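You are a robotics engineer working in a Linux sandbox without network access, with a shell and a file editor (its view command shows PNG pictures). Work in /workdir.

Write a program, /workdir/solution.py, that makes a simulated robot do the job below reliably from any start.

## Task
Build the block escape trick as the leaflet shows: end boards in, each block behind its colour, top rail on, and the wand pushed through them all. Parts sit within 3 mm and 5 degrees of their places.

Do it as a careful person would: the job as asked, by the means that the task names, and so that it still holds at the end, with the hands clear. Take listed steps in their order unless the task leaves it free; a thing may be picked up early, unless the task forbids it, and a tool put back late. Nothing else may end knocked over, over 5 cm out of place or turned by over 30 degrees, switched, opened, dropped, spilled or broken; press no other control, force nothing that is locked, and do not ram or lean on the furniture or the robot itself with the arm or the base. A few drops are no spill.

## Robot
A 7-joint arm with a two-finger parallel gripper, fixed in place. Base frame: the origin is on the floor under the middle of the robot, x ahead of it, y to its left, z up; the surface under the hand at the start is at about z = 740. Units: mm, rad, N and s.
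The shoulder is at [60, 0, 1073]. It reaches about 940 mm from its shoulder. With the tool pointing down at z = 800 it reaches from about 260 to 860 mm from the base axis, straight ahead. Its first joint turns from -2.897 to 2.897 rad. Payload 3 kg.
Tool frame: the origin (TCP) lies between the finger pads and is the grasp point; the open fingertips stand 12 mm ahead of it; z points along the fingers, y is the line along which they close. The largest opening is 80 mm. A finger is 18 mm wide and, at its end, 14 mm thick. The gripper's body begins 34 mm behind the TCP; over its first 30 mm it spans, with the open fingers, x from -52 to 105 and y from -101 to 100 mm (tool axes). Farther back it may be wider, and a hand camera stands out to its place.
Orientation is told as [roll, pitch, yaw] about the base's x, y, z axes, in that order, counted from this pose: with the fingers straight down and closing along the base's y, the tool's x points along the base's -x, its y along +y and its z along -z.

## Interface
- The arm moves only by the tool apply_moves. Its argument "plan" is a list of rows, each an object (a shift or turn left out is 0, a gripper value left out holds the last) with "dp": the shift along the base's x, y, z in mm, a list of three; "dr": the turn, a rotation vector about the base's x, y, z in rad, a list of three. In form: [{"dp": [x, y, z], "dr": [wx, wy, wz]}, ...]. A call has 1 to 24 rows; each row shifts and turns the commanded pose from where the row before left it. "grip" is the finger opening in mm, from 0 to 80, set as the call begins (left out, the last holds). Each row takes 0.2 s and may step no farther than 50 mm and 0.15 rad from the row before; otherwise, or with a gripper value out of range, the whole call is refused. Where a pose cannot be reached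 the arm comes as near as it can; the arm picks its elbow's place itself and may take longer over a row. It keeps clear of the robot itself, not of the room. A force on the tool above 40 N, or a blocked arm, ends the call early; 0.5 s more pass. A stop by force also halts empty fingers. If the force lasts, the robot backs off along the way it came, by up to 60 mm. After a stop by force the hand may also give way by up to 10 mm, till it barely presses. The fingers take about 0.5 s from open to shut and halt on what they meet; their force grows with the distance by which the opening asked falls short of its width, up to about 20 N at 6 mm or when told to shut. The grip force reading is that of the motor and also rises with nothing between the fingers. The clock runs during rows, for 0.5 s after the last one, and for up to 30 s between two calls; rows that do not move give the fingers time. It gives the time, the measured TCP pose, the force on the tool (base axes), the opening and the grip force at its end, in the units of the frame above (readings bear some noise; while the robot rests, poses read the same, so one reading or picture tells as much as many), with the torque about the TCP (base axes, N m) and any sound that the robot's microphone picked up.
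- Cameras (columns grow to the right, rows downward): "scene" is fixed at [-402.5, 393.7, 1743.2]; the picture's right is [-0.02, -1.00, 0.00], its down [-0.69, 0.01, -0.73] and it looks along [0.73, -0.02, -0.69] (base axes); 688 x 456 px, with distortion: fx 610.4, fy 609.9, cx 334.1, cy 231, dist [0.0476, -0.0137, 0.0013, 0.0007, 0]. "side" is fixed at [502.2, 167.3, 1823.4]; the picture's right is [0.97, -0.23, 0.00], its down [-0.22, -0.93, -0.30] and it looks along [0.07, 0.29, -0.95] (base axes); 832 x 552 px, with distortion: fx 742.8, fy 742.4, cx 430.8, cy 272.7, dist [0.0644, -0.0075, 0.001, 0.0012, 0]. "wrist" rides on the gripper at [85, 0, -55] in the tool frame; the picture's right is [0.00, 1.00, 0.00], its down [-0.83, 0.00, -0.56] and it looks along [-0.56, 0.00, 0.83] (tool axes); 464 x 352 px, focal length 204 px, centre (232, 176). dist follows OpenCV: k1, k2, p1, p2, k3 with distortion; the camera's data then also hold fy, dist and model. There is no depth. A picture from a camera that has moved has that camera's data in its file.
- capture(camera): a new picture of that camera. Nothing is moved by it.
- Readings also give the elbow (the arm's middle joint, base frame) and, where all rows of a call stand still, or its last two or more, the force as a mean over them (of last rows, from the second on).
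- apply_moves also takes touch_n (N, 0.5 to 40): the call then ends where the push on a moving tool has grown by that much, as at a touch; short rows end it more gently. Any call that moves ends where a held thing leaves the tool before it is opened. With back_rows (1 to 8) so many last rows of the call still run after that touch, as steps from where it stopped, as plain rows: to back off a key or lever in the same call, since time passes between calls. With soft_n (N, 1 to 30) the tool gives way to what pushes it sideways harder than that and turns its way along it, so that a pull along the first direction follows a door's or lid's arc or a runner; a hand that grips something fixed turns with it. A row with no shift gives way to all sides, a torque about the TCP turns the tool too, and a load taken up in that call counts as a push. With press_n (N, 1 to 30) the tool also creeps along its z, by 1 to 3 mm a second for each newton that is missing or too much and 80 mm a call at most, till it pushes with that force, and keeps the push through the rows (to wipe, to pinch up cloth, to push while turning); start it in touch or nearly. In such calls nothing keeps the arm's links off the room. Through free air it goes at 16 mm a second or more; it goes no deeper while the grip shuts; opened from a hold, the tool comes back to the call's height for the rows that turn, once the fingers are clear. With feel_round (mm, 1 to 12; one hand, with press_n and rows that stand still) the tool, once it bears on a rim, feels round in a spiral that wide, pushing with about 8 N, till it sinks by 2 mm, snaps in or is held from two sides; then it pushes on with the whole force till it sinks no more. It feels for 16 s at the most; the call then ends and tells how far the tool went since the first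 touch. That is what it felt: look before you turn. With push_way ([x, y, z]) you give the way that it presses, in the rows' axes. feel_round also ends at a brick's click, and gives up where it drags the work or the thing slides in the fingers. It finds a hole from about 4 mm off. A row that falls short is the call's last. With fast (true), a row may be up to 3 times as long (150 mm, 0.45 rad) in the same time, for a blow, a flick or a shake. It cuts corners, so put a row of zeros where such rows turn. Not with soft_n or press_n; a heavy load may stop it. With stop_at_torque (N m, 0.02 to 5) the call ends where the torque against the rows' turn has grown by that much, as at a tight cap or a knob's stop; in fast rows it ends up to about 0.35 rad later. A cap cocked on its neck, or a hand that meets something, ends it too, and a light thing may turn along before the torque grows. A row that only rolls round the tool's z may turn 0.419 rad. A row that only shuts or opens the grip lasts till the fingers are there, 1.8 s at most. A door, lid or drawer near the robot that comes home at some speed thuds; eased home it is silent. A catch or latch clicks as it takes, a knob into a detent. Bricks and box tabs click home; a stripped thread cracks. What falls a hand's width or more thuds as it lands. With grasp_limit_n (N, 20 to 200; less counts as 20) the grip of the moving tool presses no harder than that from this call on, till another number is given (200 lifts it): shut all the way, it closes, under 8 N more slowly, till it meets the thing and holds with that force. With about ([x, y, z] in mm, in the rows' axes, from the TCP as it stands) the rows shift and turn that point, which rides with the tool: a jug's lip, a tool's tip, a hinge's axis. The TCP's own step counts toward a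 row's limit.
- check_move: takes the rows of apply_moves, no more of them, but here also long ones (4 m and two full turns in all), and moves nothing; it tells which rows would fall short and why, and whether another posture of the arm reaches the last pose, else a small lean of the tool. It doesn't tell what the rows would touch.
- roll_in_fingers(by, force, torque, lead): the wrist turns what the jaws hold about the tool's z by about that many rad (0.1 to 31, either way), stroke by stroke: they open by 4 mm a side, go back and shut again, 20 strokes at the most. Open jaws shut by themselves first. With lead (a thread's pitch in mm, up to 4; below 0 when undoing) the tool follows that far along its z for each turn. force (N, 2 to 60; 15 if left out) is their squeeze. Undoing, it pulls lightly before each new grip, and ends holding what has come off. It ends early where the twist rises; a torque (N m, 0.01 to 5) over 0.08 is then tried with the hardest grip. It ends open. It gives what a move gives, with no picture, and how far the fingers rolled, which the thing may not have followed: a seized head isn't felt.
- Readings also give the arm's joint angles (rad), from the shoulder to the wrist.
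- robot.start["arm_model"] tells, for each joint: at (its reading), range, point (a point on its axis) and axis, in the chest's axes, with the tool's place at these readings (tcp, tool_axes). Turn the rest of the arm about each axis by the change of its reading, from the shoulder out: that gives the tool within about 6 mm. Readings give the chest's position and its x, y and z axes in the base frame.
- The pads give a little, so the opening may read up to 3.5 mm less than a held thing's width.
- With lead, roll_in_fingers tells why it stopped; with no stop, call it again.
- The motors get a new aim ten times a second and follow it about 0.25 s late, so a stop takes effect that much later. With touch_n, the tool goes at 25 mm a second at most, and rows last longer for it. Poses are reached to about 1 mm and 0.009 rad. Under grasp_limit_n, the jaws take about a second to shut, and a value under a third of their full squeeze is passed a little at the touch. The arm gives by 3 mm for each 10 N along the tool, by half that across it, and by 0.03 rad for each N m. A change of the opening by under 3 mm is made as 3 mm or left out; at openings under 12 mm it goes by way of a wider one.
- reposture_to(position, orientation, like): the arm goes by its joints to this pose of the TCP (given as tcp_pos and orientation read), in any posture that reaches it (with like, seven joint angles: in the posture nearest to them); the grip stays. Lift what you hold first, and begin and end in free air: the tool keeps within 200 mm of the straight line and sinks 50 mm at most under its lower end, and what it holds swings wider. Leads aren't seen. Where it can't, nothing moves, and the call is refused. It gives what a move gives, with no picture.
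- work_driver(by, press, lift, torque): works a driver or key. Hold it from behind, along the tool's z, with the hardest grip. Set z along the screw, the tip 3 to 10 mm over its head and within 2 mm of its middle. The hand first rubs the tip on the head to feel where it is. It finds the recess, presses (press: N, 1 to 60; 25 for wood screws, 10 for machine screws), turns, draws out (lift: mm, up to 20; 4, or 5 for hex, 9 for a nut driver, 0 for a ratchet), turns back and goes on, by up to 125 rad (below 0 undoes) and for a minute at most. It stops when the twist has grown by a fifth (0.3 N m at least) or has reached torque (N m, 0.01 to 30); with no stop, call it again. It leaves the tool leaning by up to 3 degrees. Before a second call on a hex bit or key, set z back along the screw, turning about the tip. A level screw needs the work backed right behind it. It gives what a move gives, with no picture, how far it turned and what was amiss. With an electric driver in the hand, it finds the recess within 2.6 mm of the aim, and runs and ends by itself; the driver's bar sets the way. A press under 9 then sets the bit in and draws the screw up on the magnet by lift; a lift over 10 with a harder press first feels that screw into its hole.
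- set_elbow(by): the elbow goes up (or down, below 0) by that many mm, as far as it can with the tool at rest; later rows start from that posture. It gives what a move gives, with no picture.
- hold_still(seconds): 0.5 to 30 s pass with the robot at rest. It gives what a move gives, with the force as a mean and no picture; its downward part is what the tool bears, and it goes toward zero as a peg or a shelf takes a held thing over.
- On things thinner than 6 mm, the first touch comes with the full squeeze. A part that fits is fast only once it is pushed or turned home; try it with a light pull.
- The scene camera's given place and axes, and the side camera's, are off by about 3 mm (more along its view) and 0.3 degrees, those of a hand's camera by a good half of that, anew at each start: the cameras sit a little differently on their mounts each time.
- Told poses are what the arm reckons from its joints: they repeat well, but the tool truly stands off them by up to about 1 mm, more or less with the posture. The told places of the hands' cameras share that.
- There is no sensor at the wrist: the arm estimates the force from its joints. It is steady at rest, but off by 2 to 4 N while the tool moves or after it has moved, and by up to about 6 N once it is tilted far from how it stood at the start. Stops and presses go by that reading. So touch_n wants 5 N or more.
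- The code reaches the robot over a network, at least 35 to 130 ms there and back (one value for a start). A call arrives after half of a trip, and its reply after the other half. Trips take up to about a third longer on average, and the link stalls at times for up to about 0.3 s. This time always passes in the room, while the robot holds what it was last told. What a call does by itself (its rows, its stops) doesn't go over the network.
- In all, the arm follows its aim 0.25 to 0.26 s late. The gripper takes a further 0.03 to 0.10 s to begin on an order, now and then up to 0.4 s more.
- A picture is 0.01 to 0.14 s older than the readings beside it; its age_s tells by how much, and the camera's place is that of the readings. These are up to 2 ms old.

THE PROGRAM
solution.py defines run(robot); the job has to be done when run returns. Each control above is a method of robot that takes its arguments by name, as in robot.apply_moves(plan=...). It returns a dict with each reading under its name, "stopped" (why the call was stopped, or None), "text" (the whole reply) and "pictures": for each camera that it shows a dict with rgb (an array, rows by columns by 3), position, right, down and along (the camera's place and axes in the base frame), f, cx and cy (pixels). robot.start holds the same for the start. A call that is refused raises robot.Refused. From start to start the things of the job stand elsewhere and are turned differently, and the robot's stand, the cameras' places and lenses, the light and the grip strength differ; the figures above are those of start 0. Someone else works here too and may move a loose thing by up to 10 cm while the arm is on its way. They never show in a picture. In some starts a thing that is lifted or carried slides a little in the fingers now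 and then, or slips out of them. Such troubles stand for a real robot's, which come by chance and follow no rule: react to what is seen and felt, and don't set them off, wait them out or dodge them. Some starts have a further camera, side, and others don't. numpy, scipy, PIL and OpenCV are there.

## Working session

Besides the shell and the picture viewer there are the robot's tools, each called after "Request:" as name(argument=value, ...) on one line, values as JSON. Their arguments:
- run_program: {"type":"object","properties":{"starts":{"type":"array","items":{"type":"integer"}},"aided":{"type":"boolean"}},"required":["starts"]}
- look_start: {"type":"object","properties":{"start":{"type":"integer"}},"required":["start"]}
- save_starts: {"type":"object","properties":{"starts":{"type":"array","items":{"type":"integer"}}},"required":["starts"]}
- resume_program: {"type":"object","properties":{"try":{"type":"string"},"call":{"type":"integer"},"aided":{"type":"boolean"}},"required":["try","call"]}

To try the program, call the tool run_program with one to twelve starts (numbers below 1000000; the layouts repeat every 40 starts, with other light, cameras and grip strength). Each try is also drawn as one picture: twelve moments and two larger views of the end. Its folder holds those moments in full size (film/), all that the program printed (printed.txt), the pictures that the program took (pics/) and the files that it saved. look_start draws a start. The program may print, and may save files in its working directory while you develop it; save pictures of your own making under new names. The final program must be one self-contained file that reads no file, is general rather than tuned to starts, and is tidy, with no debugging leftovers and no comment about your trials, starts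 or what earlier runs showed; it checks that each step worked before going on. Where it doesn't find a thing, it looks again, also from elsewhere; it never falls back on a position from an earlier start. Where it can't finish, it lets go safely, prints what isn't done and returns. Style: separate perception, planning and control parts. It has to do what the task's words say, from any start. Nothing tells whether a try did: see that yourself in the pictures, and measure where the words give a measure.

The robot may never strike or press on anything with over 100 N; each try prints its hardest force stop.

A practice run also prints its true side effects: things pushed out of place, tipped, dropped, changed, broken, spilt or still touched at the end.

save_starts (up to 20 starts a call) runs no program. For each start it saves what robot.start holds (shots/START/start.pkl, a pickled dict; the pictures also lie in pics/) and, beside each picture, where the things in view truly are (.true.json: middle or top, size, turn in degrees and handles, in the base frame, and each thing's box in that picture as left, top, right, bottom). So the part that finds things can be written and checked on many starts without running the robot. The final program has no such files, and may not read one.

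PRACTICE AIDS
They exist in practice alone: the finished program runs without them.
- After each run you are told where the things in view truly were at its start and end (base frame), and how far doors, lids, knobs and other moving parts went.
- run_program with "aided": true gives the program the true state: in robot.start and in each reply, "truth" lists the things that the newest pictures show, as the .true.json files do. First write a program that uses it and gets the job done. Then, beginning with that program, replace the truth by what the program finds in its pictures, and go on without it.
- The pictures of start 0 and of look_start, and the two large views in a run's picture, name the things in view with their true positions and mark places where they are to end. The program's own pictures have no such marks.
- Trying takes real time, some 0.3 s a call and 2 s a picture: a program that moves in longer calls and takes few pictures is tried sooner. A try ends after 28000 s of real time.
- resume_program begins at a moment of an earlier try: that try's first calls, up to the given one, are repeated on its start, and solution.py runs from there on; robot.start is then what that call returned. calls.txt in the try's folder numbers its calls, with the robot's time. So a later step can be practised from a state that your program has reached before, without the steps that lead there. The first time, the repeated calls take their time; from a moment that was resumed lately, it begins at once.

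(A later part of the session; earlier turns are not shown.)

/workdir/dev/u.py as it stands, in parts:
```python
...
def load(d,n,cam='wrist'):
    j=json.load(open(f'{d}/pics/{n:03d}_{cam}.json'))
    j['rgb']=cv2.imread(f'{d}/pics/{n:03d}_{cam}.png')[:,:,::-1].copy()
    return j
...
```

View /workdir/v/m.png

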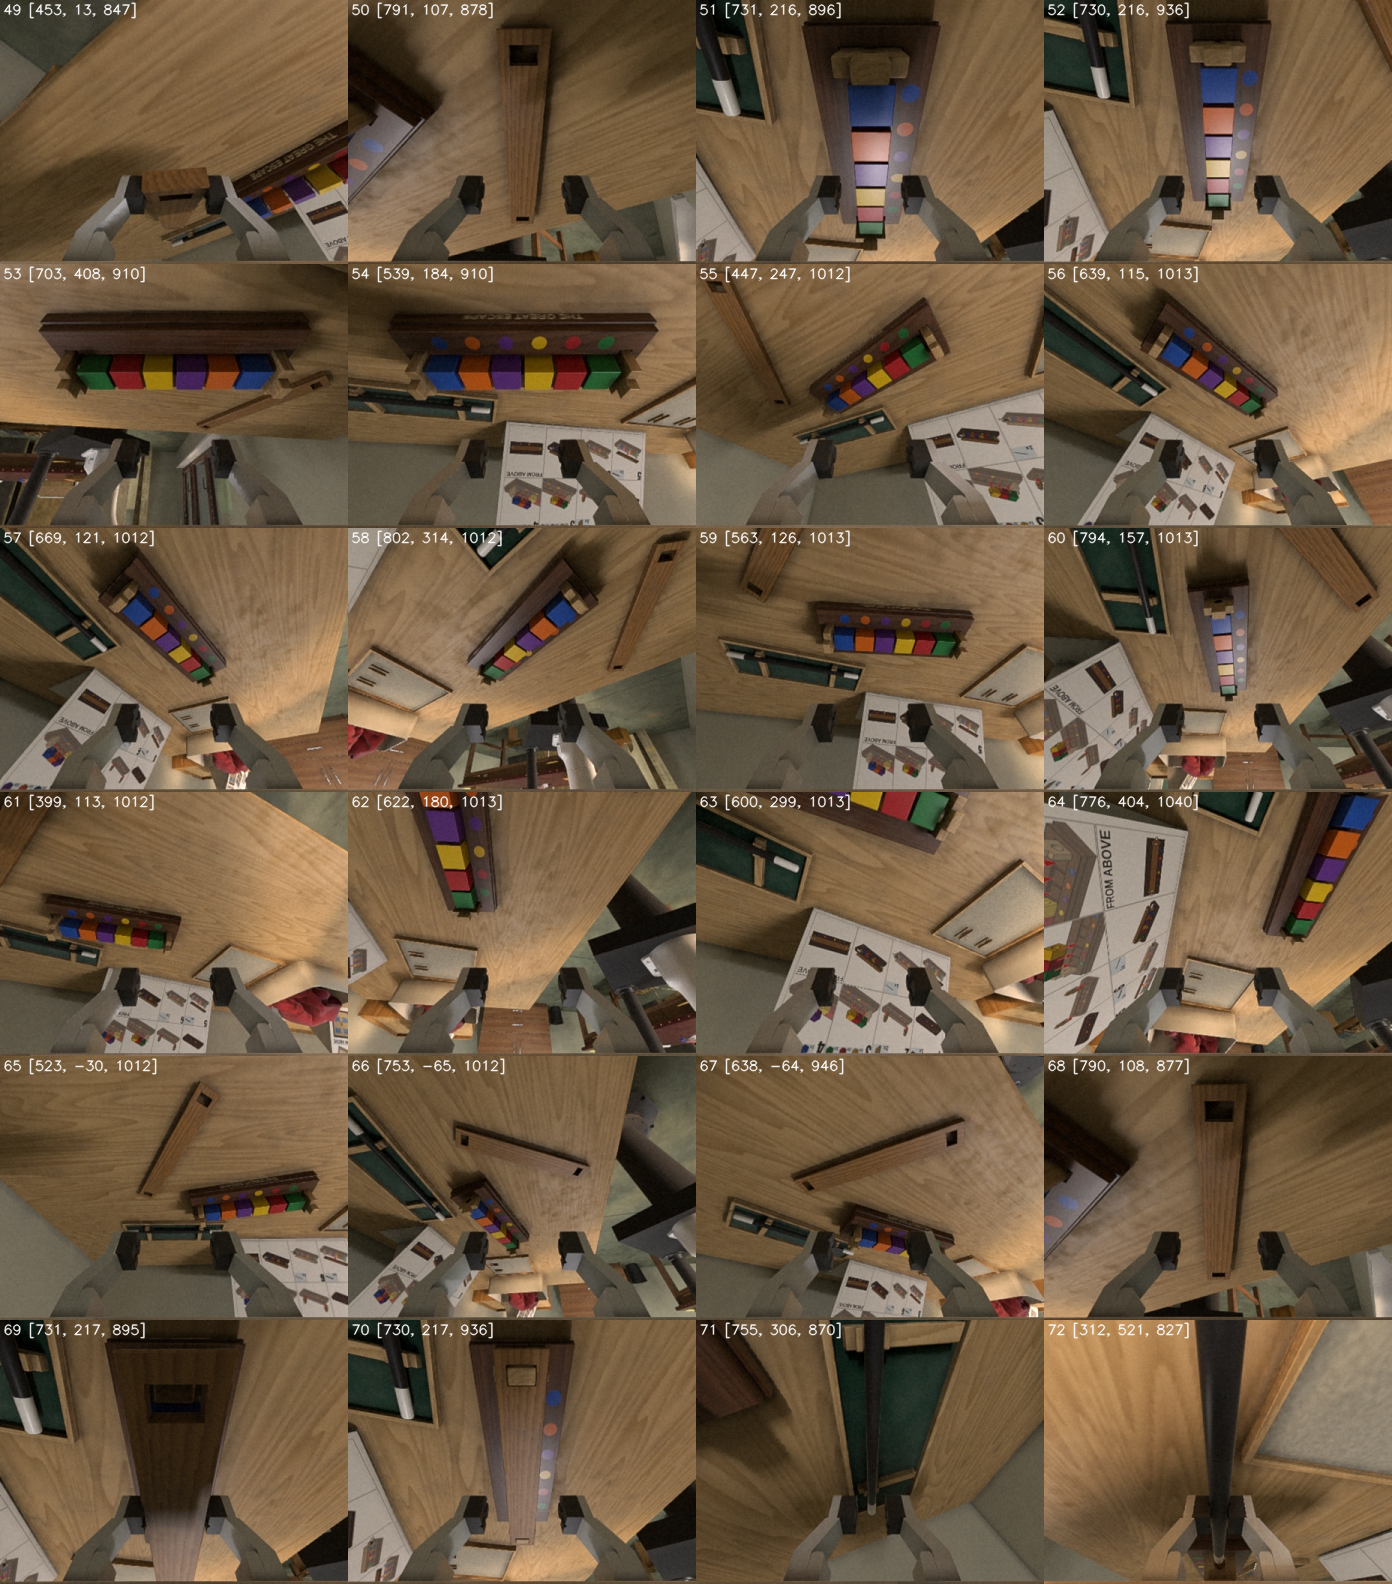

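```bash
cd /workdir && sed -n 1655,1990p solution.py
```

```text
TOUCH, GENTLY = 7.0, 2.5
WAND_SLACK = 1.4
NUDGES = 1.5 * np.array([(0, 0), (0, 0), (1, 0), (-1, 0), (0, 1), (0, -1), (1, 1), (-1, -1), (1, -1), (-1, 1)])


class Setback(Exception):
    """A step went wrong in a way that a new look and a new try may mend."""


class Trouble(Exception):
    """The job cannot be finished."""


class Arm:
    """The robot's controls, in terms of poses."""

    def __init__(self, robot):
        self.robot = robot
        self.read(robot.start)
        self.aim = self.pose

    def read(self, reply):
        self.position, self.orientation = reply['tcp_pos'], reply['orientation']
        self.pose = tool_pose(self.position, *self.orientation[::-1])
        self.gap, self.joints = reply['finger_gap'], reply['joint angles']

    def call(self, control, **arguments):
        """Runs a control that moves, and tells whether it ran to its end."""
        try:
            reply = control(**arguments)
        except self.robot.Refused as refusal:
            raise Setback(f'a move was refused ({refusal})') from refusal
        self.read(reply)
        done = not reply['stopped'] and 'out of reach' not in reply['text']
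        if not done:
            self.aim = self.pose
        return done

    def follow(self, poses, step=48.0, **options):
        """Goes through the poses in straight lines, in the robot's whole tenths of a mm; tells whether it got there."""
        rows = []
        for pose in poses:
            move, spin = difference(self.aim, pose)
            count = int(max(np.linalg.norm(move) / step, np.linalg.norm(spin) / 0.145)) + 1
            marks = np.linspace(self.aim[:3, 3], pose[:3, 3], count + 1).round(1)
            rows += [{'dp': dp.tolist(), 'dr': (spin / count).tolist()} for dp in np.diff(marks, axis=0).round(1)]
            self.aim = pose
        return all(self.call(self.robot.apply_moves, plan=rows[k:k + 24], **options) for k in range(0, len(rows), 24))

    def feel(self, pose, step=5.0):
        """Goes slowly towards a pose, and stops at a touch."""
        return self.follow([pose], step=step, touch_n=TOUCH)

    def press(self, poses, **options):
        """Goes through the poses while it presses lightly downward."""
        self.follow(poses, step=4.0, press_n=5, push_way=[0, 0, -1], **options)
        self.aim = self.pose

    def rebase(self):
        """In free air the tool stands at its aim; if not, a press has shifted the aim that the robot keeps."""
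        distance, angle = apart(self.aim, self.pose)
        if distance > 1.8 or angle > 1.2 * DEG:
            self.aim = self.pose

    def settle(self, goal, back, lever):
        """Takes out the error across the way back, also that of a point as far from the tool as the lever."""
        for _ in range(3):
            move, spin = difference(self.pose, goal)
            move -= back * (move @ back)
            if np.linalg.norm(move) + lever * np.linalg.norm(spin) < 0.8:
                break
            aim = displaced(self.aim, 0.6 * move, 0.6 * spin)
            self.follow([moved(aim, 4 * back), aim])

    def grip(self, gap):
        self.follow([self.aim] * 3, grip=float(gap))

    def holds(self, width):
        return -5.0 < self.gap - width < 3.0

    def is_wound_up(self):
        return abs(self.joints[2]) > 1.2

    def reposture(self, angles):
        self.call(self.robot.set_elbow, by=400)
        self.call(self.robot.reposture_to, position=self.position, orientation=self.orientation, like=angles.tolist())
        self.aim = self.pose

    def picture(self):
        return self.robot.capture(camera='wrist')['pictures']['wrist']


class Builder:
    """Does the job, step by step, and checks each step."""

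    def __init__(self, robot):
        start = robot.start
        self.arm, self.scene, self.load = Arm(robot), Scene(), None
        chest = frame(*start['chest axes'], start['chest position'])
        self.planner = Planner(self.scene, Reach(start['arm_model'], chest, self.arm.pose))
        self.heading = heading_of(start['pictures']['scene'])
        self.plinth_in_doubt = False

    # ---------------------------------------------------------------- moving and looking

    def move(self, poses, **options):
        """Goes through poses in free air; where the arm is stopped, it goes a few steps back the way it came."""
        way = [self.arm.aim, *poses]
        if not self.arm.follow(poses, **options):
            if not self.has_slipped():
                self.planner.failed.append(poses[-1])
                reached = np.argmin([apart(pose, self.arm.pose)[0] for pose in way])
                self.arm.follow(way[:reached][::-1][:4], step=25.0)
            raise Setback('the arm was stopped on its way')
        self.arm.rebase()

    def travel(self, goal, gap=None):
        path = self.planner.path(self.arm.aim, goal, max(gap or 0, self.arm.gap), self.load)
        if path is None:
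            self.planner.failed.append(goal)
            raise Setback('there is no clear way')
        self.move([*path, goal], **({'grip': float(gap)} if gap else {}))

    def look(self, held=Boxes()):
        if self.load:
            self.load.thing.pose = self.load.pose(self.arm.pose)
        return View(self.arm.picture(), self.arm.pose, self.arm.gap, self.scene.mount, self.scene.cast, held)

    def look_at(self, target, distance, yaws, slant=32 * DEG):
        """Views of a target, with the camera facing about these ways."""
        views = []
        for yaw in yaws:
            pose = self.planner.viewpoint(target, distance, yaw, slant, self.load)
            if pose is not None:
                self.travel(pose)
                views.append(self.look(self.load.solids() if self.load else Boxes()))
        return views

    def has_slipped(self):
        """Whether the load is gone; one that the fingers have caught again at another width is taken to have sunk."""
        arm, load = self.arm, self.load
        if load is None or arm.holds(load.grasp['width']):
            return False
        arm.grip(0)
        if arm.gap < 6:
            return True
        load.catch(arm.pose, arm.gap)
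        return False

    def persist(self, action, *arguments, tries=4):
        """Runs an action till it goes through without a setback."""
        for _ in range(tries):
            try:
                return action(*arguments)
            except Setback as setback:
                reason = setback
                with contextlib.suppress(Setback):
                    self.recover()
        raise Trouble(reason)

    def recover(self):
        """Lifts the hand clear. After a slip the fingers open first, for the load may be caught behind the pads."""
        arm = self.arm
        if self.has_slipped():
            load, self.load = self.load, None
            load.thing.lose(load.pose(arm.pose)[:3, 3])
            arm.grip(load.grasp['width'] + RELEASE)
        elif self.load and self.load.thing.seat:
            self.let_go(self.load.thing.pose)
        if arm.aim[2, 3] < CRUISE - 30:
            arm.feel(moved(arm.aim, (CRUISE - 30 - arm.aim[2, 3]) * Z))
        if arm.is_wound_up():
            self.unwind()

    def unwind(self):
        """Takes the plain posture again in free air, for the arm picks its own and may run a joint to its end."""
        self.travel(free_air(self.arm.aim))
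        (angles,), _ = self.planner.reach.postures(self.arm.aim[None])
        self.arm.reposture(angles)

    # ---------------------------------------------------------------- finding the things

    def survey(self):
        """Looks over the table from above, and finds the large things."""
        scene = self.scene
        self.move([moved(self.arm.aim, max(SURVEY_CLEAR - self.arm.aim[2, 3], 0) * Z)])
        views = []
        for sweep in survey_sweeps(self.heading):
            for pose in sweep:
                self.travel(pose)
                views.append(self.look())
            scene.take_overview(views)
            if all([thing.pose is not None or scene.locate(thing, views) for thing in scene.furniture]):
                break
        if scene.plinth.pose is None:
            raise Trouble('the plinth was not found')

    def calibrate(self):
        """Looks at the plinth from all sides, to learn its place and how the camera sits on the hand."""
        scene = self.scene
        centre = scene.plinth.pose[:3, 3]
        views = self.look_at(centre, 170, outward(centre) + np.array([2, 1, 0, -1]) * QUARTER)
        if not (views and scene.calibrate(views) and scene.read_dots(views)):
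            self.hunt(scene.plinth)
            raise Setback('the plinth is not where it was seen')
        for thing in scene.furniture[1:]:
            if thing.pose is not None:
                scene.adopt(thing, [thing.pose], scene.overview + views)

    def find_parts(self):
        scene = self.scene
        for tray, parts in ((scene.wand_tray, scene.parts[-2:]), (scene.block_tray, scene.parts[:-2])):
            centre = (scene.plinth if tray.pose is None else tray).pose[:3, 3]
            sides = outward(centre) + np.array([-45, 45]) * DEG
            views = (tray is scene.block_tray and self.look_at(centre, 230, sides)) or scene.overview
            for part in parts:
                part.lose(centre)
                scene.locate(part, views, centre, 60 if tray is scene.wand_tray else 140)
        if scene.basket.pose is not None:
            scene.locate(scene.basket, scene.overview + views, scene.basket.pose[:3, 3], 100)
        self.find_lost_parts()

    def find_lost_parts(self):
        if self.plinth_in_doubt:
            self.hunt(self.scene.plinth)
            self.plinth_in_doubt = False
        for part in self.scene.parts:
            if part.pose is None:
                self.hunt(part)

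    def hunt(self, thing):
        """Looks for a thing round where it was last known to be, then farther and farther off."""
        scene = self.scene
        last = thing.whereabouts if thing.pose is None else thing.pose[:2, 3]
        tiles = workplace(190)
        tiles = sorted(tiles[scene.outside(tiles) < 150], key=lambda tile: np.linalg.norm(tile - last))
        twist = np.clip(polar(self.arm.aim)[3] / DEG - 40, -90, 20)
        for turned, centre in [(0, last), (90, last)] + [(45, tile) for tile in tiles[:14]]:
            sides = outward(centre) + (np.array([0, 80]) + twist + turned) * DEG
            views = self.look_at(np.append(centre, TABLE + 15), 180 + thing.shape.radius, sides)
            if not views:
                continue
            if thing is not scene.plinth and not turned and not scene.track_plinth(views):
                self.hunt(scene.plinth)
            scene.refresh([scene.block_tray, scene.wand_tray] + scene.loose(thing, self.load and self.load.thing),
                          views)
            if scene.locate(thing, views, centre, leaning=True):
                if thing is scene.plinth or self.is_borne_out(thing, sides.mean()):
                    return
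                thing.lose(last)
        raise Trouble(f'the {thing.name} was not found')

    def is_borne_out(self, part, yaw):
        """Whether a part that was found is in its place, or else also shows there in a closer look from that side."""
        part.seat = self.scene.seat_of(part, part.pose)
        views = [] if part.seat else self.look_at(part.pose[:3, 3], 110 + part.shape.radius, [yaw])
        return not views or self.scene.track(part, views)

    def sight_load(self, view):
        if self.has_slipped():
            raise Setback(f'the {self.load.thing.name} slipped out')
        if self.scene.track_held(self.load.thing, view, doubted=self.load.misses > 0):
            self.load.grasp['pose'] = inverse(self.load.thing.pose) @ view.tool

    def check(self, parts, views):
        """Notes which of the parts the views show in their places."""
        scene = self.scene
        for part in parts:
            if scene.track(part, views):
                part.seat = scene.seat_of(part, part.pose)
            else:
                part.lose(part.pose[:3, 3])

    def inspect(self, parts):
        """Checks the parts from both sides of the plinth; with the wand in, from beyond its ends."""
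        plinth, views = self.scene.plinth, []
        out, skew = (WAND_END, 35 * DEG) if self.scene.wand.seat else (0, 0)
        sides = [(way, yaw_of(plinth.pose) + way * QUARTER + skew) for way in (-1, 1)]
        for way, yaw in sorted(sides, key=lambda side: abs(wrap(side[1] - yaw_of(self.arm.aim @ TOOL_DOWN)))):
            views += self.look_at(carry(plinth.pose, (way * out, 0, BLOCK_Z)), 190 - out / 3, [yaw], slant=45 * DEG)
        if not views:
            raise Setback('there is no place from which to look at the plinth')
        if not self.scene.track_plinth(views):
            self.hunt(plinth)
        self.check(parts, views)

    # ---------------------------------------------------------------- taking hold

    def approach(self, thing, plan):
        """Brings the open hand in front of a grasp that was planned on a look from there; returns that plan."""
        scene = self.scene
        for looks in range(5):
            chosen = plan(thing, self.arm.aim)
            if chosen is None:
                return None
            standoff = thing.pose @ chosen[0]['pose'] @ shift(z=-STANDOFF)
            distance, angle = apart(standoff, self.arm.aim)
            if looks and distance < 20 and angle < 12 * DEG:
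                return chosen
            self.travel(standoff, chosen[1])
            view = self.look()
            if thing.seat:
                scene.track_plinth([view])
            if not scene.track(thing, [view]):
                thing.lose(thing.pose[:3, 3])
                raise Setback(f'the {thing.name} is not where it was')
            scene.refresh(scene.loose(thing), [view])
        raise Setback(f'the {thing.name} could not be made out well')

    def seize(self, thing, grasp, gap):
        tool = thing.pose @ grasp['pose']
        standoff = tool @ shift(z=-STANDOFF)
        self.move([standoff, tool @ shift(z=-30)], step=25.0, grip=float(gap))
        self.arm.feel(tool)
        if apart(self.arm.pose, tool)[0] < 3.0:
            self.arm.grip(0)
            if self.arm.holds(grasp['width']):
                self.load = Load(thing, grasp)
                self.load.allow_for(inverse(tool) @ self.arm.pose)
                return
            self.arm.grip(gap)
        self.planner.failed.append(tool)
        self.arm.follow([standoff], step=15.0)
        raise Setback(f'the {thing.name} could not be gripped')

    def fetch(self, thing, direct):
        """Takes up a part; tells whether there was a grasp for it."""
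        chosen = self.approach(thing, lambda part, hand: self.planner.grasp(part, hand, direct))
        if chosen:
            self.seize(thing, *chosen)
            thing.views = []
            raised = moved(self.arm.aim, LIFT * Z)
            self.move([moved(self.arm.aim, 15 * Z)], step=8.0)
            self.move([raised], step=15.0)
        return bool(chosen)
```

```bash
cd /workdir && sed -n 1108,1136p solution.py; cat dev/hook.py; sed -n 1297,1312p solution.py; sed -n 1330,1366p solution.py
```

```text
        return next((p for p in self.vacant(part) if np.less(part.shape.distance(pose, p.pose), SEATED).all()), None)

    def track_held(self, thing, view, doubted):
        """Finds how a thing sits between the fingers; unless that is doubted, it has more likely not slid or swung."""
        shape, axes, blockers = thing.shape, view.tool[:3, :3], self.blockers(thing)

        def slipped(places, swings):
            changes = np.array([(x, 0, z, 0, swing, 0) for x, z in places for swing in swings])
            return view.tool @ spun(np.eye(4)[None], changes)[0] @ inverse(view.tool) @ thing.pose

        def fitted(start, shifts, turns, blur, handicap):
            found = Sighting.of(shape, Fit(shape, start, [view], slack(shifts, turns, axes), blockers, blur),
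                                [view], blockers)
            return found.merit - handicap + (0.3 * tip_contrast(found.pose, view) if shape is WAND else 0), found

        grid = slipped(disc(np.zeros(2), 20, 4), np.arange(-0.55, 0.56, 3.5 / shape.radius))
        starts = list(search(shape, grid, 4.0, [view], freedoms=[np.kron(np.eye(2), axes.T)[[2, 0, 4]]],
                             blockers=blockers)[:3])
        if shape is WAND:
            starts.extend(slipped([(0, 0)], np.array([-9, -6, -3, 3, 6, 9]) * DEG))
        options = [fitted(thing.pose, (1, 0.4, 0.7), (0.5, 0.7, 0.3), 2, handicap=0.07 * doubted),
                   fitted(thing.pose, (3, 0.5, 3), (1, 3, 0.5), 4, handicap=0.07)]
        options += [fitted(start, (3, 0.5, 3), (5, 4, 0.5), 3, handicap=0.17) for start in starts]
        _, best = max(options, key=lambda option: option[0])
        if best.merit < 0.5:
            return False
        thing.pose = best.pose
        return True

# ---- development hook: logs calls, views and estimates against the truth
import pickle, time, traceback, json
np.set_printoptions(precision=1, suppress=True, linewidth=200)
LOG = dict(views=[], events=[], calls=[])
STATE = dict(truth={}, clock=0.0, n=0, pic=0)
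NAMES = {'plinth': 'weighted plinth', 'wand': 'black wand', 'basket': 'washing basket', 'leaflet': 'block escape leaflet'}
LINES = []


def say(*a):
    LINES.append(' '.join(map(str, (f"[{STATE['clock']:.0f}s c{STATE['n']} p{STATE['pic']}]", *a))))


class Proxy:
    def __init__(self, robot):
        self.robot = robot

    def __getattr__(self, name):
        target = getattr(self.robot, name)
        if name in ('start', 'Refused'):
            return target

        def call(**k):
            r = target(**k)
            STATE['n'] += 1
            STATE['clock'] = r.get('clock', STATE['clock'])
            if name == 'capture':
                STATE['pic'] += 1
                STATE['raw'] = r['pictures']['wrist']
                STATE['truth'] = r.get('truth') or []
            else:
                STATE['reply'] = r
                LOG['calls'].append((STATE['n'], name, k, {q: v for q, v in r.items() if q not in ('pictures', 'truth')}))
                if (r['stopped'] and 'as was asked' not in str(r['stopped']) and 'it sank' not in str(r['stopped'])) or 'out of reach' in r['text']:
                    say('   STOP', r['stopped'], [l[:160] for l in r['text'].split('\n') if 'reach' in l], r['tcp_pos'], r['force'], r['finger_gap'], r['joint angles'])
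                heard = [l for l in r['text'].split('\n') if 'sound' in l or 'thud' in l]
                if heard:
                    say('   SOUND', heard)
            return r
        return call


def off_truth(thing):
    ts = [t for t in STATE['truth'] or [] if t['name'] == NAMES.get(thing.name, thing.name)]
    if not ts or thing.pose is None:
        return ''
    t = min(ts, key=lambda t: np.linalg.norm(np.array(t['centre']) - thing.pose[:3, 3]))
    return f"err {thing.pose[:3, 3] - t['centre']} {wrap(yaw_of(thing.pose) - t.get('yaw', 0) * DEG, np.pi) / DEG:.1f}" + (f" tilt{t['tilt']}" if t.get('tilt', 0) > 2 else '')


def rel(a, b):
    m, s = difference(np.eye(4), inverse(a) @ b)
    return f'{m} {s / DEG}'


def wrap_method(cls, name, after=None, before=None):
    inner = getattr(cls, name)

    def outer(self, *a, **k):
        ctx = before(self, *a, **k) if before else None
        try:
            r = inner(self, *a, **k)
        except Setback as e:
            if not getattr(e, 'told', False):
                say('SETBACK in', name, ':', e, STATE.get('feel') if name in ('insert', 'seize') else ''); e.told = True
            if name == 'insert':
                event('miss', self.load and self.load.thing, place=a[0].pose, goal=a[1], misses=a[0].misses - 1, at=STATE['felt'])
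            raise
        if after:
            after(self, r, ctx, *a, **k)
        return r
    setattr(cls, name, outer)


def event(kind, thing, **k):
    LOG['events'].append(dict(kind=kind, pic=STATE['pic'], call=STATE['n'], name=thing and thing.name, pose=thing and thing.pose is not None and thing.pose.copy(), **k))


def qual(sc, t, views):
    if t.pose is None:
        return ''
    s = Sighting(t.shape, t.pose, views, sc.blockers(t))
    return 'q%.0f/%.2f' % (s.gain, s.quality)


def after_look(b, v, ctx, *a):
    v.n = STATE['pic']
    LOG['views'].append(dict(n=v.n, call=STATE['n'], pic=STATE['raw'], tool=v.tool, gap=b.arm.gap, mount=b.scene.mount, cast=b.scene.cast, truth=STATE['truth'],
                             poses=[(t.name, None if t.pose is None else t.pose.copy(), t.seat is not None) for t in b.scene.furniture + b.scene.parts],
                             load=b.load and (b.load.thing.name, b.load.grasp['pose'].copy())))


def desc(T):
    p = polar(T); return 'r%.0f tw%.0f p%.0f ro%.0f' % (p[0], p[3] / DEG, p[4] / DEG, p[5] / DEG)


def after_feel(a, r, c, pose, step=5):
    if step<5 and not r: say('     touch', rel(pose, a.pose), STATE['reply']['force'])
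    STATE['feel'] = f"felt {rel(pose, a.pose)} {STATE['reply']['force']} gap {a.gap}"; STATE['felt'] = a.pose


wrap_method(Builder, 'look', after_look)
wrap_method(Arm, 'feel', after_feel)
wrap_method(Scene, 'locate', lambda sc, r, c, t, views, *a, **k: say('locate', t.name, r, t.pose[:3, 3] if r else '', qual(sc, t, views) if r else '', off_truth(t) if r else ''))
wrap_method(Scene, 'calibrate', lambda sc, r, c, views: say('calibrate', r, rel(np.eye(4), sc.mount), off_truth(sc.plinth)))
wrap_method(Scene, 'track', lambda sc, r, c, t, v: (event('track', t), say('  track', t.name, r, rel(c, t.pose), qual(sc, t, v), off_truth(t), ('SEAT ' + rel(t.seat.pose, t.shape.nearest(t.pose, t.seat.pose))) if t.seat and t.shape is not WAND else 'OFFSET %.1f' % sc.wand_offset() if t.seat else '')), lambda sc, t, v: t.pose)
wrap_method(Scene, 'track_held', lambda sc, r, c, t, v, doubted: (event('held', t), say('  held', t.name, r, rel(c, t.pose), qual(sc, t, [v]), off_truth(t))), lambda sc, t, v, doubted: t.pose)
wrap_method(Scene, 'track_plinth', lambda sc, r, c, v: (event('plinth', sc.plinth), say('  plinth', r, rel(c, sc.plinth.pose), 'q%.2f' % sc.sight_assembly(sc.assembly(), sc.plinth.pose, v).quality, off_truth(sc.plinth))), lambda sc, v: sc.plinth.pose)
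wrap_method(Builder, 'seize', lambda b, r, c, t, g, gap: say('SEIZE', t.name, f"w{g['width']:.0f} gap{gap:.0f} at", g['pose'][:3, 3], desc(b.arm.pose), 'read', b.arm.gap, 'off', rel(g['pose'], b.load.grasp['pose'])))
wrap_method(Builder, 'insert', lambda b, r, c, place, goal: (event('in', b.load.thing, place=place.pose, goal=goal, misses=place.misses, at=b.arm.pose, spare=not place.anchor), say('INSERT', desc(goal), 'spare' if not place.anchor else 'mouth ' + STATE.get('mouth', ''), 'end', rel(place.pose, b.load.thing.shape.nearest(b.load.pose(b.arm.pose), place.pose)), STATE['reply']['stopped'] and 'touch', STATE['reply']['force'])))
wrap_method(Arm, 'settle', lambda a, r, c, goal, back, lever: STATE.update(mouth=f"{c[0]} -> {rel(goal, a.pose)} n{STATE['n'] - c[1]}"), lambda a, goal, back, lever: (rel(goal, a.pose), STATE['n']))
wrap_method(Builder, 'hunt', None, lambda b, t: say('HUNT', t.name))
wrap_method(Builder, 'inspect', None, lambda b, t: say('INSPECT'))
wrap_method(Builder, 'push_wand', lambda b, r, c: say('PUSHED to %.1f' % b.scene.wand_offset(), STATE['feel']))
for _n in ('travel', 'move', 'approach', 'present', 'check', 'deliver', 'carry_on', 'calibrate'):
    wrap_method(Builder, _n)
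_run = run


def run(robot):
    t0 = time.process_time()
    try:
        _run(Proxy(robot))
        verdict(robot)
    except BaseException:
        say('CRASH', traceback.format_exc())
        raise
    finally:
        say('cpu', round(time.process_time() - t0))
        pickle.dump(LOG, open('log.pkl', 'wb'))
        open('hook.txt', 'w').write('\n'.join(LINES) + '\n')
wrap_method(Arm, 'press', lambda a, r, c, poses, **k: say('   EASE', k, (a.pose - c)[:3, 3], str(STATE['reply']['stopped'])[18:70]), lambda a, poses, **k: a.pose)
wrap_method(Arm, 'rebase', lambda a, r, c: c is not a.aim and say('   REBASE', rel(c, a.aim)), lambda a: a.aim)


def verdict(robot):
    T = robot.capture(camera='scene').get('truth') or []
    T += [t for t in STATE['truth'] if not any(t['name'] == u['name'] and np.linalg.norm(np.subtract(t['centre'], u['centre'])) < 5 for u in T)]
    P = [t for t in T if t['name'] == 'weighted plinth']
    if not P:
        return
    P = upright(*P[0]['centre'], P[0]['yaw'] * DEG)
    goal = {c + ' block': (x, 0, 26) for c, x in zip(['green', 'red', 'yellow', 'purple', 'orange', 'blue'], POCKET_X)}
    goal.update({'top rail': (0, 0, 52), 'black wand': (0, 0, 25), 'end board': (117.5, 0, 31)})
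    out = []
    for t in T:
        if t['name'] in goal:
            p = carry(inverse(P), t['centre'])
            d = p - np.array(goal[t['name']]) * ((np.sign(p[0]), 1, 1) if 'board' in t['name'] else 1)
            a = abs(wrap(t['yaw'] * DEG - yaw_of(P), np.pi)) / DEG
            out.append((np.linalg.norm(d), a, t['name'], d))
    w = [o for o in out if 'wand' in o[2]]
    say('VERDICT n', len(out), 'worst %.1f %s' % max((o[0], o[2]) for o in out), 'yaw %.0f' % max(o[1] for o in out), 'wand', w and w[0][3])



def after_shove(sc, r, c, before, after):
    event('shove', sc.plinth)
    say('   STAGE', 'SHOVED' if r else 'stayed', off_truth(sc.plinth), STATE['reply']['force'])


wrap_method(Scene, 'is_shoved', after_shove)
wrap_method(Arm, 'reposture', lambda a, r, c, angles: say('UNWOUND', np.array(c[0]), '->', np.array(a.joints), 'like', angles, rel(c[1], a.pose), STATE['reply']['text'][:300].replace('\n', ' | ')), lambda a, angles: (a.joints, a.pose))
def board_grasps():
    return clear_of(BOARD, [pinches(X, 12, 7 * Z, {2: 0.0, 6: 0.5}), pinches(Y, 44, 3 * Z, {3: 1.0, 8: 1.3, 13: 2.0})])


def rail_grasps():
    """The rail is best held near its middle, yet with a mortise in sight; a grasp across its edges adds reach."""
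    groups = []
    for x, roll in itertools.product(both_ways(0, 30, 50, 64, 108, 120), both_ways(0, 4, 8, 11, 13, 15)):
        depths = {4: 0.0, 6.5: 0.5} if not roll else {5: 0.0, 8: 0.8}
        group = pinches(Y, 38 + 0.15 * abs(roll), x * X, depths, 0.4 * abs(roll) + 2 * bool(roll), (0, 10, 20, 30))
        towards = x * np.sign(group['pose'][:, 0, 0])
        group['cost'] += (abs(x) / 66) ** 3 + 1.5 * (towards < 45) + 2.5 * (x == 0)
        groups.append(rolled(group[np.abs(group['pose'][:, 2, 2]) > 0.75], roll))
    return clear_of(RAIL, groups)




class Load:
    """A thing in the hand, the grasp that holds it, and the pose of the tool that took it up."""

    def __init__(self, thing, grasp):
        self.thing, self.grasp = thing, grasp.copy()
        self.origin, self.misses = thing.pose @ grasp['pose'], 0

    def allow_for(self, error):
        """Takes in that part of the tool's error in grasping which the closing fingers do not take out."""
        move, spin = difference(np.eye(4), error)
        self.grasp['pose'] = self.grasp['pose'] @ shift(move[0], 0, move[2]) @ turn(Y * spin[1])

    def catch(self, tool, width):
        """Takes in that the thing has sunk by about the length of the pads, and is now held at that width."""
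        self.grasp['pose'], self.grasp['width'] = inverse(moved(self.pose(tool), -20 * Z)) @ tool, width

    def pose(self, tool):
        return tool @ inverse(self.grasp['pose'])

    def solids(self):
        return self.thing.shape.solids.at(self.pose(np.eye(4)))


def body(gap, load):
    """The hand and what it holds, in the tool frame."""
    hand = HAND_BODY + fingers(gap)
    return hand + load.solids() if load else hand


class Place:
    """Where a part is to be let go: a pose in the frame of an anchor, or of the base without one.

    The part comes in straight from hover mm back, and is between the walls that take it for the last entry mm.
    It may stop short by the leeway.
    """
```

```bash
cd /workdir && cat > solution.py <<'EOF'
def show(tag, r):
    print(tag, {k: r[k] for k in ('clock', 'tcp_pos', 'orientation', 'force', 'moment', 'finger_gap', 'grip_force', 'stopped', 'joint angles') if k in r})


def run(robot):
    show('start', robot.start)
    print(robot.start['text'][:700])
    r = robot.apply_moves(plan=[{'dp': [0, 0, 0], 'dr': [0, 0, 0]}] * 3, grip=0.0)
    show('grip', r)
    print(r['text'][:900])
    r = robot.apply_moves(plan=[{'dp': [0, 0, 0], 'dr': [0, 0, 0]}] * 3)
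    show('hold', r)
    r = robot.apply_moves(plan=[{'dp': [0, 0, 0], 'dr': [0, 0, 0]}] * 3, grip=0.0)
    show('grip again', r)
    robot.capture(camera='wrist')
EOF
```

```text
(no output)
```

Request:
resume_program(try="042_start1062", call=210)

```text
start 1062: the program ran to its end; ended at 403 s after 4 calls; force stops 1, the hardest at 40 N; side effects: escape rail is still touched; picture: runs/043_start1062/film.png
truly, at the start (base frame, mm): weighted plinth middle [620.0, 297.0, 755.0], turned -36.0 degrees; green block middle [396.0, 638.0, 762.0], turned -54.0 degrees; red block middle [391.0, 546.0, 762.0], turned -43.0 degrees; yellow block middle [352.0, 687.0, 762.0], turned -133.0 degrees; purple block middle [311.0, 642.0, 762.0], turned 86.0 degrees; orange block middle [439.0, 588.0, 762.0], turned 41.0 degrees; blue block middle [348.0, 595.0, 762.0], turned 41.0 degrees; end board middle [419.0, 712.0, 774.0], turned -49.0 degrees; end board middle [472.0, 652.0, 774.0], turned -49.0 degrees; top rail middle [889.0, 292.0, 762.0], turned -48.0 degrees; black wand middle [852.0, 259.0, 762.0], turned -48.0 degrees; block tray middle [397.0, 639.0, 746.0], turned -49.0 degrees
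truly, at the end (base frame, mm): weighted plinth middle [621.0, 297.0, 755.0], turned -36.0 degrees; green block middle [548.0, 350.0, 781.0], turned -36.0 degrees; red block middle [577.0, 329.0, 781.0], turned -35.0 degrees; yellow block middle [606.0, 308.0, 781.0], turned 144.0 degrees; purple block middle [635.0, 286.0, 781.0], turned -36.0 degrees; orange block middle [664.0, 266.0, 781.0], turned -36.0 degrees; blue block middle [694.0, 244.0, 781.0], turned -36.0 degrees; end board middle [525.0, 367.0, 786.0], turned -36.0 degrees; end board middle [716.0, 229.0, 786.0], turned -36.0 degrees; top rail middle [659.0, 77.0, 746.0], turned 13.0 degrees; black wand middle [852.0, 259.0, 762.0], turned -48.0 degrees; wand tray middle [872.0, 278.0, 751.0], turned -48.0 degrees
start {'clock': 399.7, 'tcp_pos': [708.7, 87.4, 753.2], 'orientation': [0.0, 0.0, -2.915], 'force': [0.6, 0.2, 1.7], 'moment': [0.07, 0.0, 0.11], 'finger_gap': 52.4, 'grip_force': 0.1, 'stopped': None, 'joint angles': [0.126, 0.801, 0.009, 1.751, -0.01, 0.59, -3.229]}
clock: 399.7
tcp_pos: [708.7, 87.4, 753.2]
orientation: [0.0, 0.0, -2.915]
force: [0.6, 0.2, 1.7]
moment: [0.07, 0.0, 0.11]
finger_gap: 52.4
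grip_force: 0.1
joint angles: [0.126, 0.801, 0.009, 1.751, -0.01, 0.59, -3.229]
elbow: [342.1, 36.1, 1234.1]
joints allow a turn about the tool's z of: [5.934, -0.873]
chest position: [-0.0, -0.1, 1072.7]
chest axes: [[1.0, 0.0, 0.0], [0.0, 1.0, 0.0], [0.0, 0.0, 1.0]]
grip {'clock': 400.5, 'tcp_pos': [708.9, 87.1, 753.2], 'orientation': [0.002, 0.002, -2.915], 'force': [-1.5, -0.4, 3.5], 'moment': [0.09, -0.03, 0.14], 'finger_gap': 40.3, 'grip_force': 0.0, 'stopped': 'stopped in row 1: the force on the tool passed its limit at 40 N (the readings are from after the stop); the commanded pose is now the measured one', 'joint angles': [0.127, 0.801, 0.007, 1.752, -0.012, 0.586, -3.225]}
clock: 400.5
tcp_pos: [708.9, 87.1, 753.2]
orientation: [0.002, 0.002, -2.915]
force: [-1.5, -0.4, 3.5]
mean force: [-1.76, -0.37, 7.09]
moment: [0.09, -0.03, 0.14]
finger_gap: 40.3
grip_force: 0.0
joint angles: [0.127, 0.801, 0.007, 1.752, -0.012, 0.586, -3.225]
elbow: [341.9, 37.1, 1234.1]
joints allow a turn about the tool's z of: [5.934, -0.873]
chest position: [-0.0, -0.1, 1072.7]
chest axes: [[1.0, 0.0, 0.0], [0.0, 1.0, 0.0], [0.0, 0.0, 1.0]]
stops so far: 1, the hardest at 40 N
stopped in row 1: the force on the tool passed its limit at 40 N (the readings are from after the stop); the commanded pose is now the measured one
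hold {'clock': 401.8, 'tcp_pos': [708.9, 87.2, 753.3], 'orientation': [0.002, 0.002, -2.915], 'force': [-1.7, -0.2, 3.1], 'moment': [0.1, -0.04, 0.14], 'finger_gap': 40.3, 'grip_force': 0.0, 'stopped': None, 'joint angles': [0.127, 0.801, 0.007, 1.752, -0.012, 0.586, -3.225]}
grip again {'clock': 403.2, 'tcp_pos': [709.0, 87.2, 753.2], 'orientation': [0.002, 0.002, -2.915], 'force': [-1.6, -0.6, 2.2], 'moment': [0.18, -0.18, 0.12], 'finger_gap': 37.5, 'grip_force': 32.3, 'stopped': None, 'joint angles': [0.127, 0.801, 0.007, 1.751, -0.012, 0.586, -3.225]}
```

```bash
cd /workdir && cp solution_run040.py solution.py && grep -n "def fingers" -A14 solution.py; sed -n 1264,1296p solution.py; sed -n 1408,1465p solution.py; cat > dev/gf.py <<'EOF'
import glob,pickle,numpy as np,collections
import sys
hold=[];stops=[];low=[]
for f in sorted(glob.glob('runs/03[0-9]_*/log.pkl')):
    try: L=pickle.load(open(f,'rb'))
    except Exception as e: continue
    cmd=80;m=99;mx=0
    for n,name,k,r in L['calls']:
        if 'grip' in k: cmd=k['grip']
        if cmd==0 and r['finger_gap']>5: m=min(m,r['grip_force']);mx=max(mx,r['grip_force'])
        if cmd==0 and r['finger_gap']>5 and r['grip_force']<10: print(f,n,r['finger_gap'],r['grip_force'],str(r['stopped'])[:70])
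        if 'grip' in k and k['grip']==0 and r['tcp_pos'][2]<757: low.append((r['tcp_pos'][2],r['orientation'][:2],r['force'][2],r['finger_gap'],f[5:-8],str(r['stopped'])[:40]))
        if r['stopped'] and 'passed its limit' in r['stopped']: stops.append((f,n,'grip' in k,r['tcp_pos'],r['stopped'][:70]))
    hold.append((m,mx))
h=np.array(hold);print(len(h),np.percentile(h[:,0],[0,5,50]),np.percentile(h[:,1],[0,50,100]))
for s in stops: print(s)
low.sort(); print(len(low))
for l in low[:25]: print(l)
EOF
python3 dev/gf.py
```

```text
178:def fingers(gap, wider=0.0):
179-    """The fingers at an opening, or all the room that they take between it and a wider one."""
180-    g, h = gap / 2, (gap + wider) / 2
181-    one = Boxes.spanning((-9, 9, g, h + 14, -9, 12), (-10.5, 10.5, g + 2, h + 20, -19, -9),
182-                         (-10.5, 10.5, g + 5, h + 27, -36, -19))
183-    return one + one.at(turn(Z * np.pi))
184-
185-
186-def tool_pose(position, yaw, pitch=0.0, roll=0.0):
187-    """A pose of the tool; a pitch above 0 raises the camera's side."""
188-    return shift(*position) @ turn(Z * yaw) @ turn(Y * pitch) @ turn(X * roll) @ TOOL_DOWN
189-
190-
191-# What a camera sees of a thing is told by samples: points on its edges, and spots of known colour.
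192-# A sample has a worth where just one of its two faces is seen (outline), and one where both are (crease).
def both_ways(*amounts):
    return sorted({way * amount for amount in amounts for way in (-1, 1)})


def pinches(axis, width, point, depths, cost=0.0, pitches=(0, 10, 20, 35, 45)):
    """Poses of the tool in a part's frame that close along an axis; depths tell how far the TCP stays back."""
    square = np.roll(axis, 1)
    angles = sorted({(quarter + pitch) % 360 for quarter in (0, 90, 180, 270) for pitch in both_ways(*pitches)})
    found = []
    for angle, way, (depth, extra) in itertools.product(angles, (-1, 1), depths.items()):
        ahead = turn(axis * angle * DEG)[:3, :3] @ square
        found.append((frame(np.cross(way * axis, ahead), way * axis, ahead, point) @ shift(z=-depth),
                      width, cost + extra))
    return np.array(found, GRASP)


def rolled(grasps, roll):
    """The grasps, turned about the part's length by so many degrees."""
    grasps = grasps.copy()
    grasps['pose'] = turn(X * roll * DEG) @ grasps['pose']
    return grasps


def clear_of(shape, grasps):
    grasps = np.concatenate(grasps)
    return grasps[HAND_BODY.clearance(grasps['pose'], shape.solids) > 5]


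def block_grasps(shape):
    depths = {6: 0.0, 9: 0.6, 3: 0.6}
    return clear_of(shape, [pinches(axis, CUBE, 0 * X, depths, cost) for axis, cost in ((X, 1.5), (Y, 0), (Z, 0))])


    def failures(self, poses):
        """How often the hand has failed to get to each of these poses."""
        return sum((np.abs((poses - pose) * (60, 60, 60, 1)).max((-1, -2)) < 8 for pose in self.failed),
                   np.zeros(poses.shape[:-2]))

    def strain(self, stops, widths, wider, obstacles):
        """How awkward each row of tool poses is, for each extra opening of the fingers; infinite if it cannot be."""
        base = 2.5 * lean(stops[:, 0]) + 3 * lean(stops[:, 0]) ** 2 + 2.0 * self.failures(stops).max(1)
        cost = np.tile(base, (len(wider), 1))

        def charge(rows, chosen, measure, least, ample, price):
            chosen = chosen & np.isfinite(rows).any(0)
            if chosen.any():
                room = measure(stops[chosen].reshape(-1, 4, 4)).reshape(-1, stops.shape[1]).min(1)
                lack = np.maximum(ample - room, 0) / (ample - least)
                rows[:, chosen] += np.where(room < least, np.inf, price * (lack + 2 * lack ** 4))

        for (k, extra), width in itertools.product(enumerate(wider), np.unique(widths)):
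            charge(cost[k:k + 1], widths == width,
                   lambda poses: fingers(width, extra).clearance(poses, obstacles, 4.0), 0, 4, 1.2)
        charge(cost, True, lambda poses: HAND_BODY.clearance(poses, obstacles, 10.0), 1, 10, 1.2)
        charge(cost, True, self.reach.margin, 0, 0.15, 0.6)
        return cost

    def picking(self, thing, pose, grasps):
        """The cost of each grasp on a thing that lies at a pose, and the best opening for it."""
        tools, wider = pose @ grasps['pose'], np.array([14, 9, 6])
        stops = np.stack([tools @ shift(z=-back) for back in (0, 25, STANDOFF)] + [moved(tools, LIFT * Z)], 1)
        costs = self.strain(stops, grasps['width'], wider, self.obstacles(thing)) + 0.1 * (14 - wider[:, None])
        return costs.min(0) + grasps['cost'], grasps['width'] + wider[costs.argmin(0)]

    def is_free(self, thing, place):
        scene, solids = self.scene, thing.shape.solids
        return (all(part.seat is not place for part in scene.seated())
                and solids.clearance(place.pose, scene.solids(thing, *scene.seated(), *scene.furniture))[0] > 0
                and solids.clearance(moved(place.pose, place.back * place.hover), self.obstacles(thing))[0] > 3)

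    def placing(self, thing, places, grasps, grace=0.0):
        """For each grasp: the least cost of letting the thing go at one of the places, which, and the tool's pose."""
        obstacles, symmetries = self.obstacles(thing).grown(-grace), np.array(thing.shape.symmetries)
        best, which, goals = np.full(len(grasps), np.inf), np.zeros(len(grasps), int), np.zeros((len(grasps), 4, 4))
        for index, place in enumerate(places):
            tools = place.pose @ symmetries[:, None] @ grasps['pose']
            way, grasp = np.nonzero(lean(tools) < (33 * DEG if thing.shape is WAND else MOST_LEAN))
            if not len(way) or not self.is_free(thing, place):
                continue
            tools = tools[way, grasp]
            hovers = moved(tools, place.back * place.hover)
            stops = np.stack([tools, (tools + hovers) / 2, hovers, moved(hovers, LIFT * Z),
                              tools @ shift(z=-STANDOFF)], 1)
            blind = tools[:, :3, 0] @ place.back < -0.85
            cost = (self.strain(stops, grasps['width'][grasp], [RELEASE], obstacles)[0] + place.cost + 3.0 * blind
                    + effort(thing.pose @ grasps['pose'][grasp], hovers))
            for k in np.nonzero(np.isfinite(cost))[0]:
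                if cost[k] < best[grasp[k]]:
                    best[grasp[k]], which[grasp[k]], goals[grasp[k]] = cost[k], index, tools[k]
        return best, which, goals

runs/038_start221/log.pkl 166 20.6 0.1 None
runs/038_start222/log.pkl 43 12.2 0.5 None
43 [ 0.1 19.  28.4] [ 0.  29.8 45.7]
6
(752.7, [-0.001, 0.007], -0.2, 37.2, '037_start200', 'None')
(753.7, [-0.009, 0.0], 0.6, 11.2, '035_start275', 'None')
(753.7, [-0.007, -0.004], -0.3, 10.8, '038_start263', 'None')
(754.2, [-0.002, 0.007], 0.7, 10.5, '038_start222', 'None')
(756.5, [-0.011, 0.611], 1.6, 43.2, '038_start221', 'None')
(756.7, [0.005, -0.607], -2.7, 43.3, '038_start219', 'None')
```

```bash
cd /workdir && grep ^1052 dev/end041.txt; sed -n '/^TABLE/,/^$/p' solution.py | head -20; grep -n "POCKET\|BLOCK_Z\|^CUBE\|SEATED" solution.py | head -20; python3 - <<'EOF'
import pickle
for f,n0 in (('runs/038_start221/log.pkl',166),('runs/038_start222/log.pkl',43)):
    L=pickle.load(open(f,'rb'))
    for n,name,k,r in L['calls']:
        if n0-3<=n<=n0+2: print(n,{a:b for a,b in k.items() if a!='plan'},len(k.get('plan',[])),r['tcp_pos'],r['finger_gap'],r['grip_force'],str(r['stopped'])[:90])
    print()
EOF
awk '{print $1":"$2 substr($4,1,1)}' runs/041_start1052/calls.txt | sed -n 100,206p | tr '\n' ' ' | fold -w 200
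cat > solution.py <<'EOF'
def run(robot):
    print({k: robot.start.get(k) for k in ('clock', 'tcp_pos', 'orientation', 'force', 'finger_gap', 'grip_force', 'stopped')})
    robot.capture(camera='wrist')
EOF
```

```text
1052 619 261 -46; 556 326 -46 581 300 -46 606 274 134 631 248 -47 656 221 -46 681 197 -46 700 177 -46 537 346 -46 619 262 -46 621 260 134
TABLE = 740.0

320:CUBE, PITCH = 32.0, 36.0
321:POCKET_X = (np.arange(6) - 2.5) * PITCH
328:BLOCK_Z, BOARD_Z = PLINTH_TOP + 11, PLINTH_TOP + 16
329:RAIL_Z, WAND_Z = BOARD_Z + SHOULDER_Z + 6.2, BLOCK_Z - 1
358:                 [edges, bore(Z * (BLOCK_Z - BOARD_Z), 12)], {'oak': faces}, step=5, least=0.15,
398:    edges += [ring(np.array([x, DOT_Y, PLINTH_TOP + 0.2]), Z, 7.9, 14) for x in POCKET_X]
400:            spots(POCKET_X, [0], [PLINTH_TOP]), halo(top[2::5], 14)]
402:    for x, colour in zip(POCKET_X, dots):
810:SEATED = 2.5, 4 * DEG
917:        dots = carry(self.plinth.pose, [(x, DOT_Y, PLINTH_TOP) for x in POCKET_X])
1108:        return next((p for p in self.vacant(part) if np.less(part.shape.distance(pose, p.pose), SEATED).all()), None)
1387:    for x, colour in zip(POCKET_X, scene.dots):
1388:        scene.blocks[colour].places = [Place(plinth, shift(x, 0, BLOCK_Z), hover=48, entry=5)]
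1390:    scene.wand.places = [Place(plinth, shift(way * out, 0, BLOCK_Z), hover=SLOT_X + 28 + WAND_END - out,
1934:            views += self.look_at(carry(plinth.pose, (way * out, 0, BLOCK_Z)), 190 - out / 3, [yaw], slant=45 * DEG)
163 {'touch_n': 7.0} 6 [120.0, 525.4, 761.9] 45.6 0.1 None
164 {'grip': 0.0} 3 [120.0, 525.4, 761.8] 31.6 35.8 None
165 {} 2 [120.3, 525.5, 776.7] 31.6 36.1 None
166 {} 3 [119.8, 525.2, 807.1] 20.6 0.1 None
167 {} 11 [119.8, 525.4, 810.3] 0.0 26.7 stopped in row 1: the held thing left the tool; the commanded pose is now the measured one
168 {'grip': 0.0} 3 [119.8, 525.4, 810.2] 0.0 26.6 None

40 {'grip': 26.0} 3 [472.1, 652.7, 813.3] 25.4 0.0 None
41 {'touch_n': 7.0} 7 [472.9, 651.8, 783.1] 25.4 0.0 None
42 {'grip': 0.0} 3 [472.9, 651.9, 783.1] 11.9 40.3 None
43 {} 2 [472.7, 651.8, 797.0] 12.2 0.5 None
44 {} 3 [472.2, 651.7, 827.7] 11.6 40.3 None
45 {} 19 [715.4, 228.3, 841.0] 11.6 39.8 None

100:198.0c 101:202.4a 102:202.6c 103:204.1a 104:205.9a 105:207.4a 106:208.6a 107:209.9a 108:214.5a 109:214.6c 110:215.7a 111:218.2a 112:219.8a 113:221.7a 114:223.2a 115:223.3c 116:227.8a 117:227.9c 11
8:229.5a 119:231.3a 120:232.8a 121:234.0a 122:235.3a 123:239.6a 124:239.8c 125:240.9a 126:243.4a 127:245.3a 128:246.7a 129:248.2a 130:248.3c 131:253.1a 132:253.3c 133:254.8a 134:256.6a 135:258.1a 136:
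259.1a 137:260.4a 138:264.9a 139:265.0c 140:266.2a 141:268.4a 142:270.1a 143:271.9a 144:273.4a 145:273.5c 146:277.4a 147:277.6c 148:283.2a 149:284.2a 150:284.4c 151:290.2a 152:290.3c 153:296.4a 154:29
9.8a 155:299.9c 156:301.9a 157:303.9a 158:305.4a 159:306.5a 160:307.7a 161:310.7a 162:310.8c 163:312.1a 164:313.3a 165:314.4a 166:316.6a 167:318.5a 168:319.9a 169:320.1c 170:324.4a 171:324.5c 172:327.
3a 173:329.3a 174:330.8a 175:331.8a 176:333.0a 177:338.7a 178:340.6a 179:340.8c 180:342.4a 181:342.5c 182:343.9a 183:345.3a 184:346.4a 185:347.5a 186:348.6a 187:348.8c 188:352.4a 189:352.6c 190:357.9a
 191:359.4a 192:360.9a 193:361.0c 194:364.4a 195:364.6c 196:366.8a 197:366.9c 198:369.3a 199:371.3a 200:372.8a 201:374.2a 202:379.7a 203:385.1a 204:389.6a 205:391.1a 206:392.6a 
```

Request:
resume_program(try="041_start1052", call=207)

```text
start 1052: the program ran to its end; ended at 396 s after 1 calls; force stops 0; side effects: none; picture: runs/044_start1052/film.png
truly, at the start (base frame, mm): weighted plinth middle [619.0, 261.0, 755.0], turned -46.0 degrees; green block middle [359.0, 578.0, 762.0], turned -41.0 degrees; red block middle [374.0, 488.0, 762.0], turned -30.0 degrees; yellow block middle [305.0, 617.0, 762.0], turned -120.0 degrees; purple block middle [267.0, 566.0, 762.0], turned -36.0 degrees; orange block middle [412.0, 539.0, 762.0], turned 54.0 degrees; blue block middle [321.0, 527.0, 762.0], turned 54.0 degrees; end board middle [366.0, 656.0, 774.0], turned -36.0 degrees; end board middle [430.0, 609.0, 774.0], turned -36.0 degrees; top rail middle [824.0, 288.0, 762.0], turned -42.0 degrees; black wand middle [790.0, 251.0, 762.0], turned -42.0 degrees
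truly, at the end (base frame, mm): weighted plinth middle [619.0, 261.0, 755.0], turned -46.0 degrees; green block middle [556.0, 326.0, 781.0], turned -46.0 degrees; red block middle [581.0, 300.0, 781.0], turned -46.0 degrees; yellow block middle [606.0, 274.0, 781.0], turned 134.0 degrees; purple block middle [631.0, 248.0, 781.0], turned -47.0 degrees; orange block middle [656.0, 221.0, 781.0], turned -46.0 degrees; blue block middle [681.0, 196.0, 783.0], turned -46.0 degrees; end board middle [700.0, 177.0, 787.0], turned -46.0 degrees; end board middle [537.0, 346.0, 786.0], turned -46.0 degrees; top rail middle [619.0, 262.0, 807.0], turned -46.0 degrees; black wand middle [623.0, 257.0, 781.0], turned 134.0 degrees; wand tray middle [809.0, 272.0, 751.0], turned -42.0 degrees
{'clock': 395.4, 'tcp_pos': [719.8, 150.7, 857.5], 'orientation': [-0.004, -0.382, 1.379], 'force': [2.0, -0.1, 0.9], 'finger_gap': 20.6, 'grip_force': 0.1, 'stopped': None}
```

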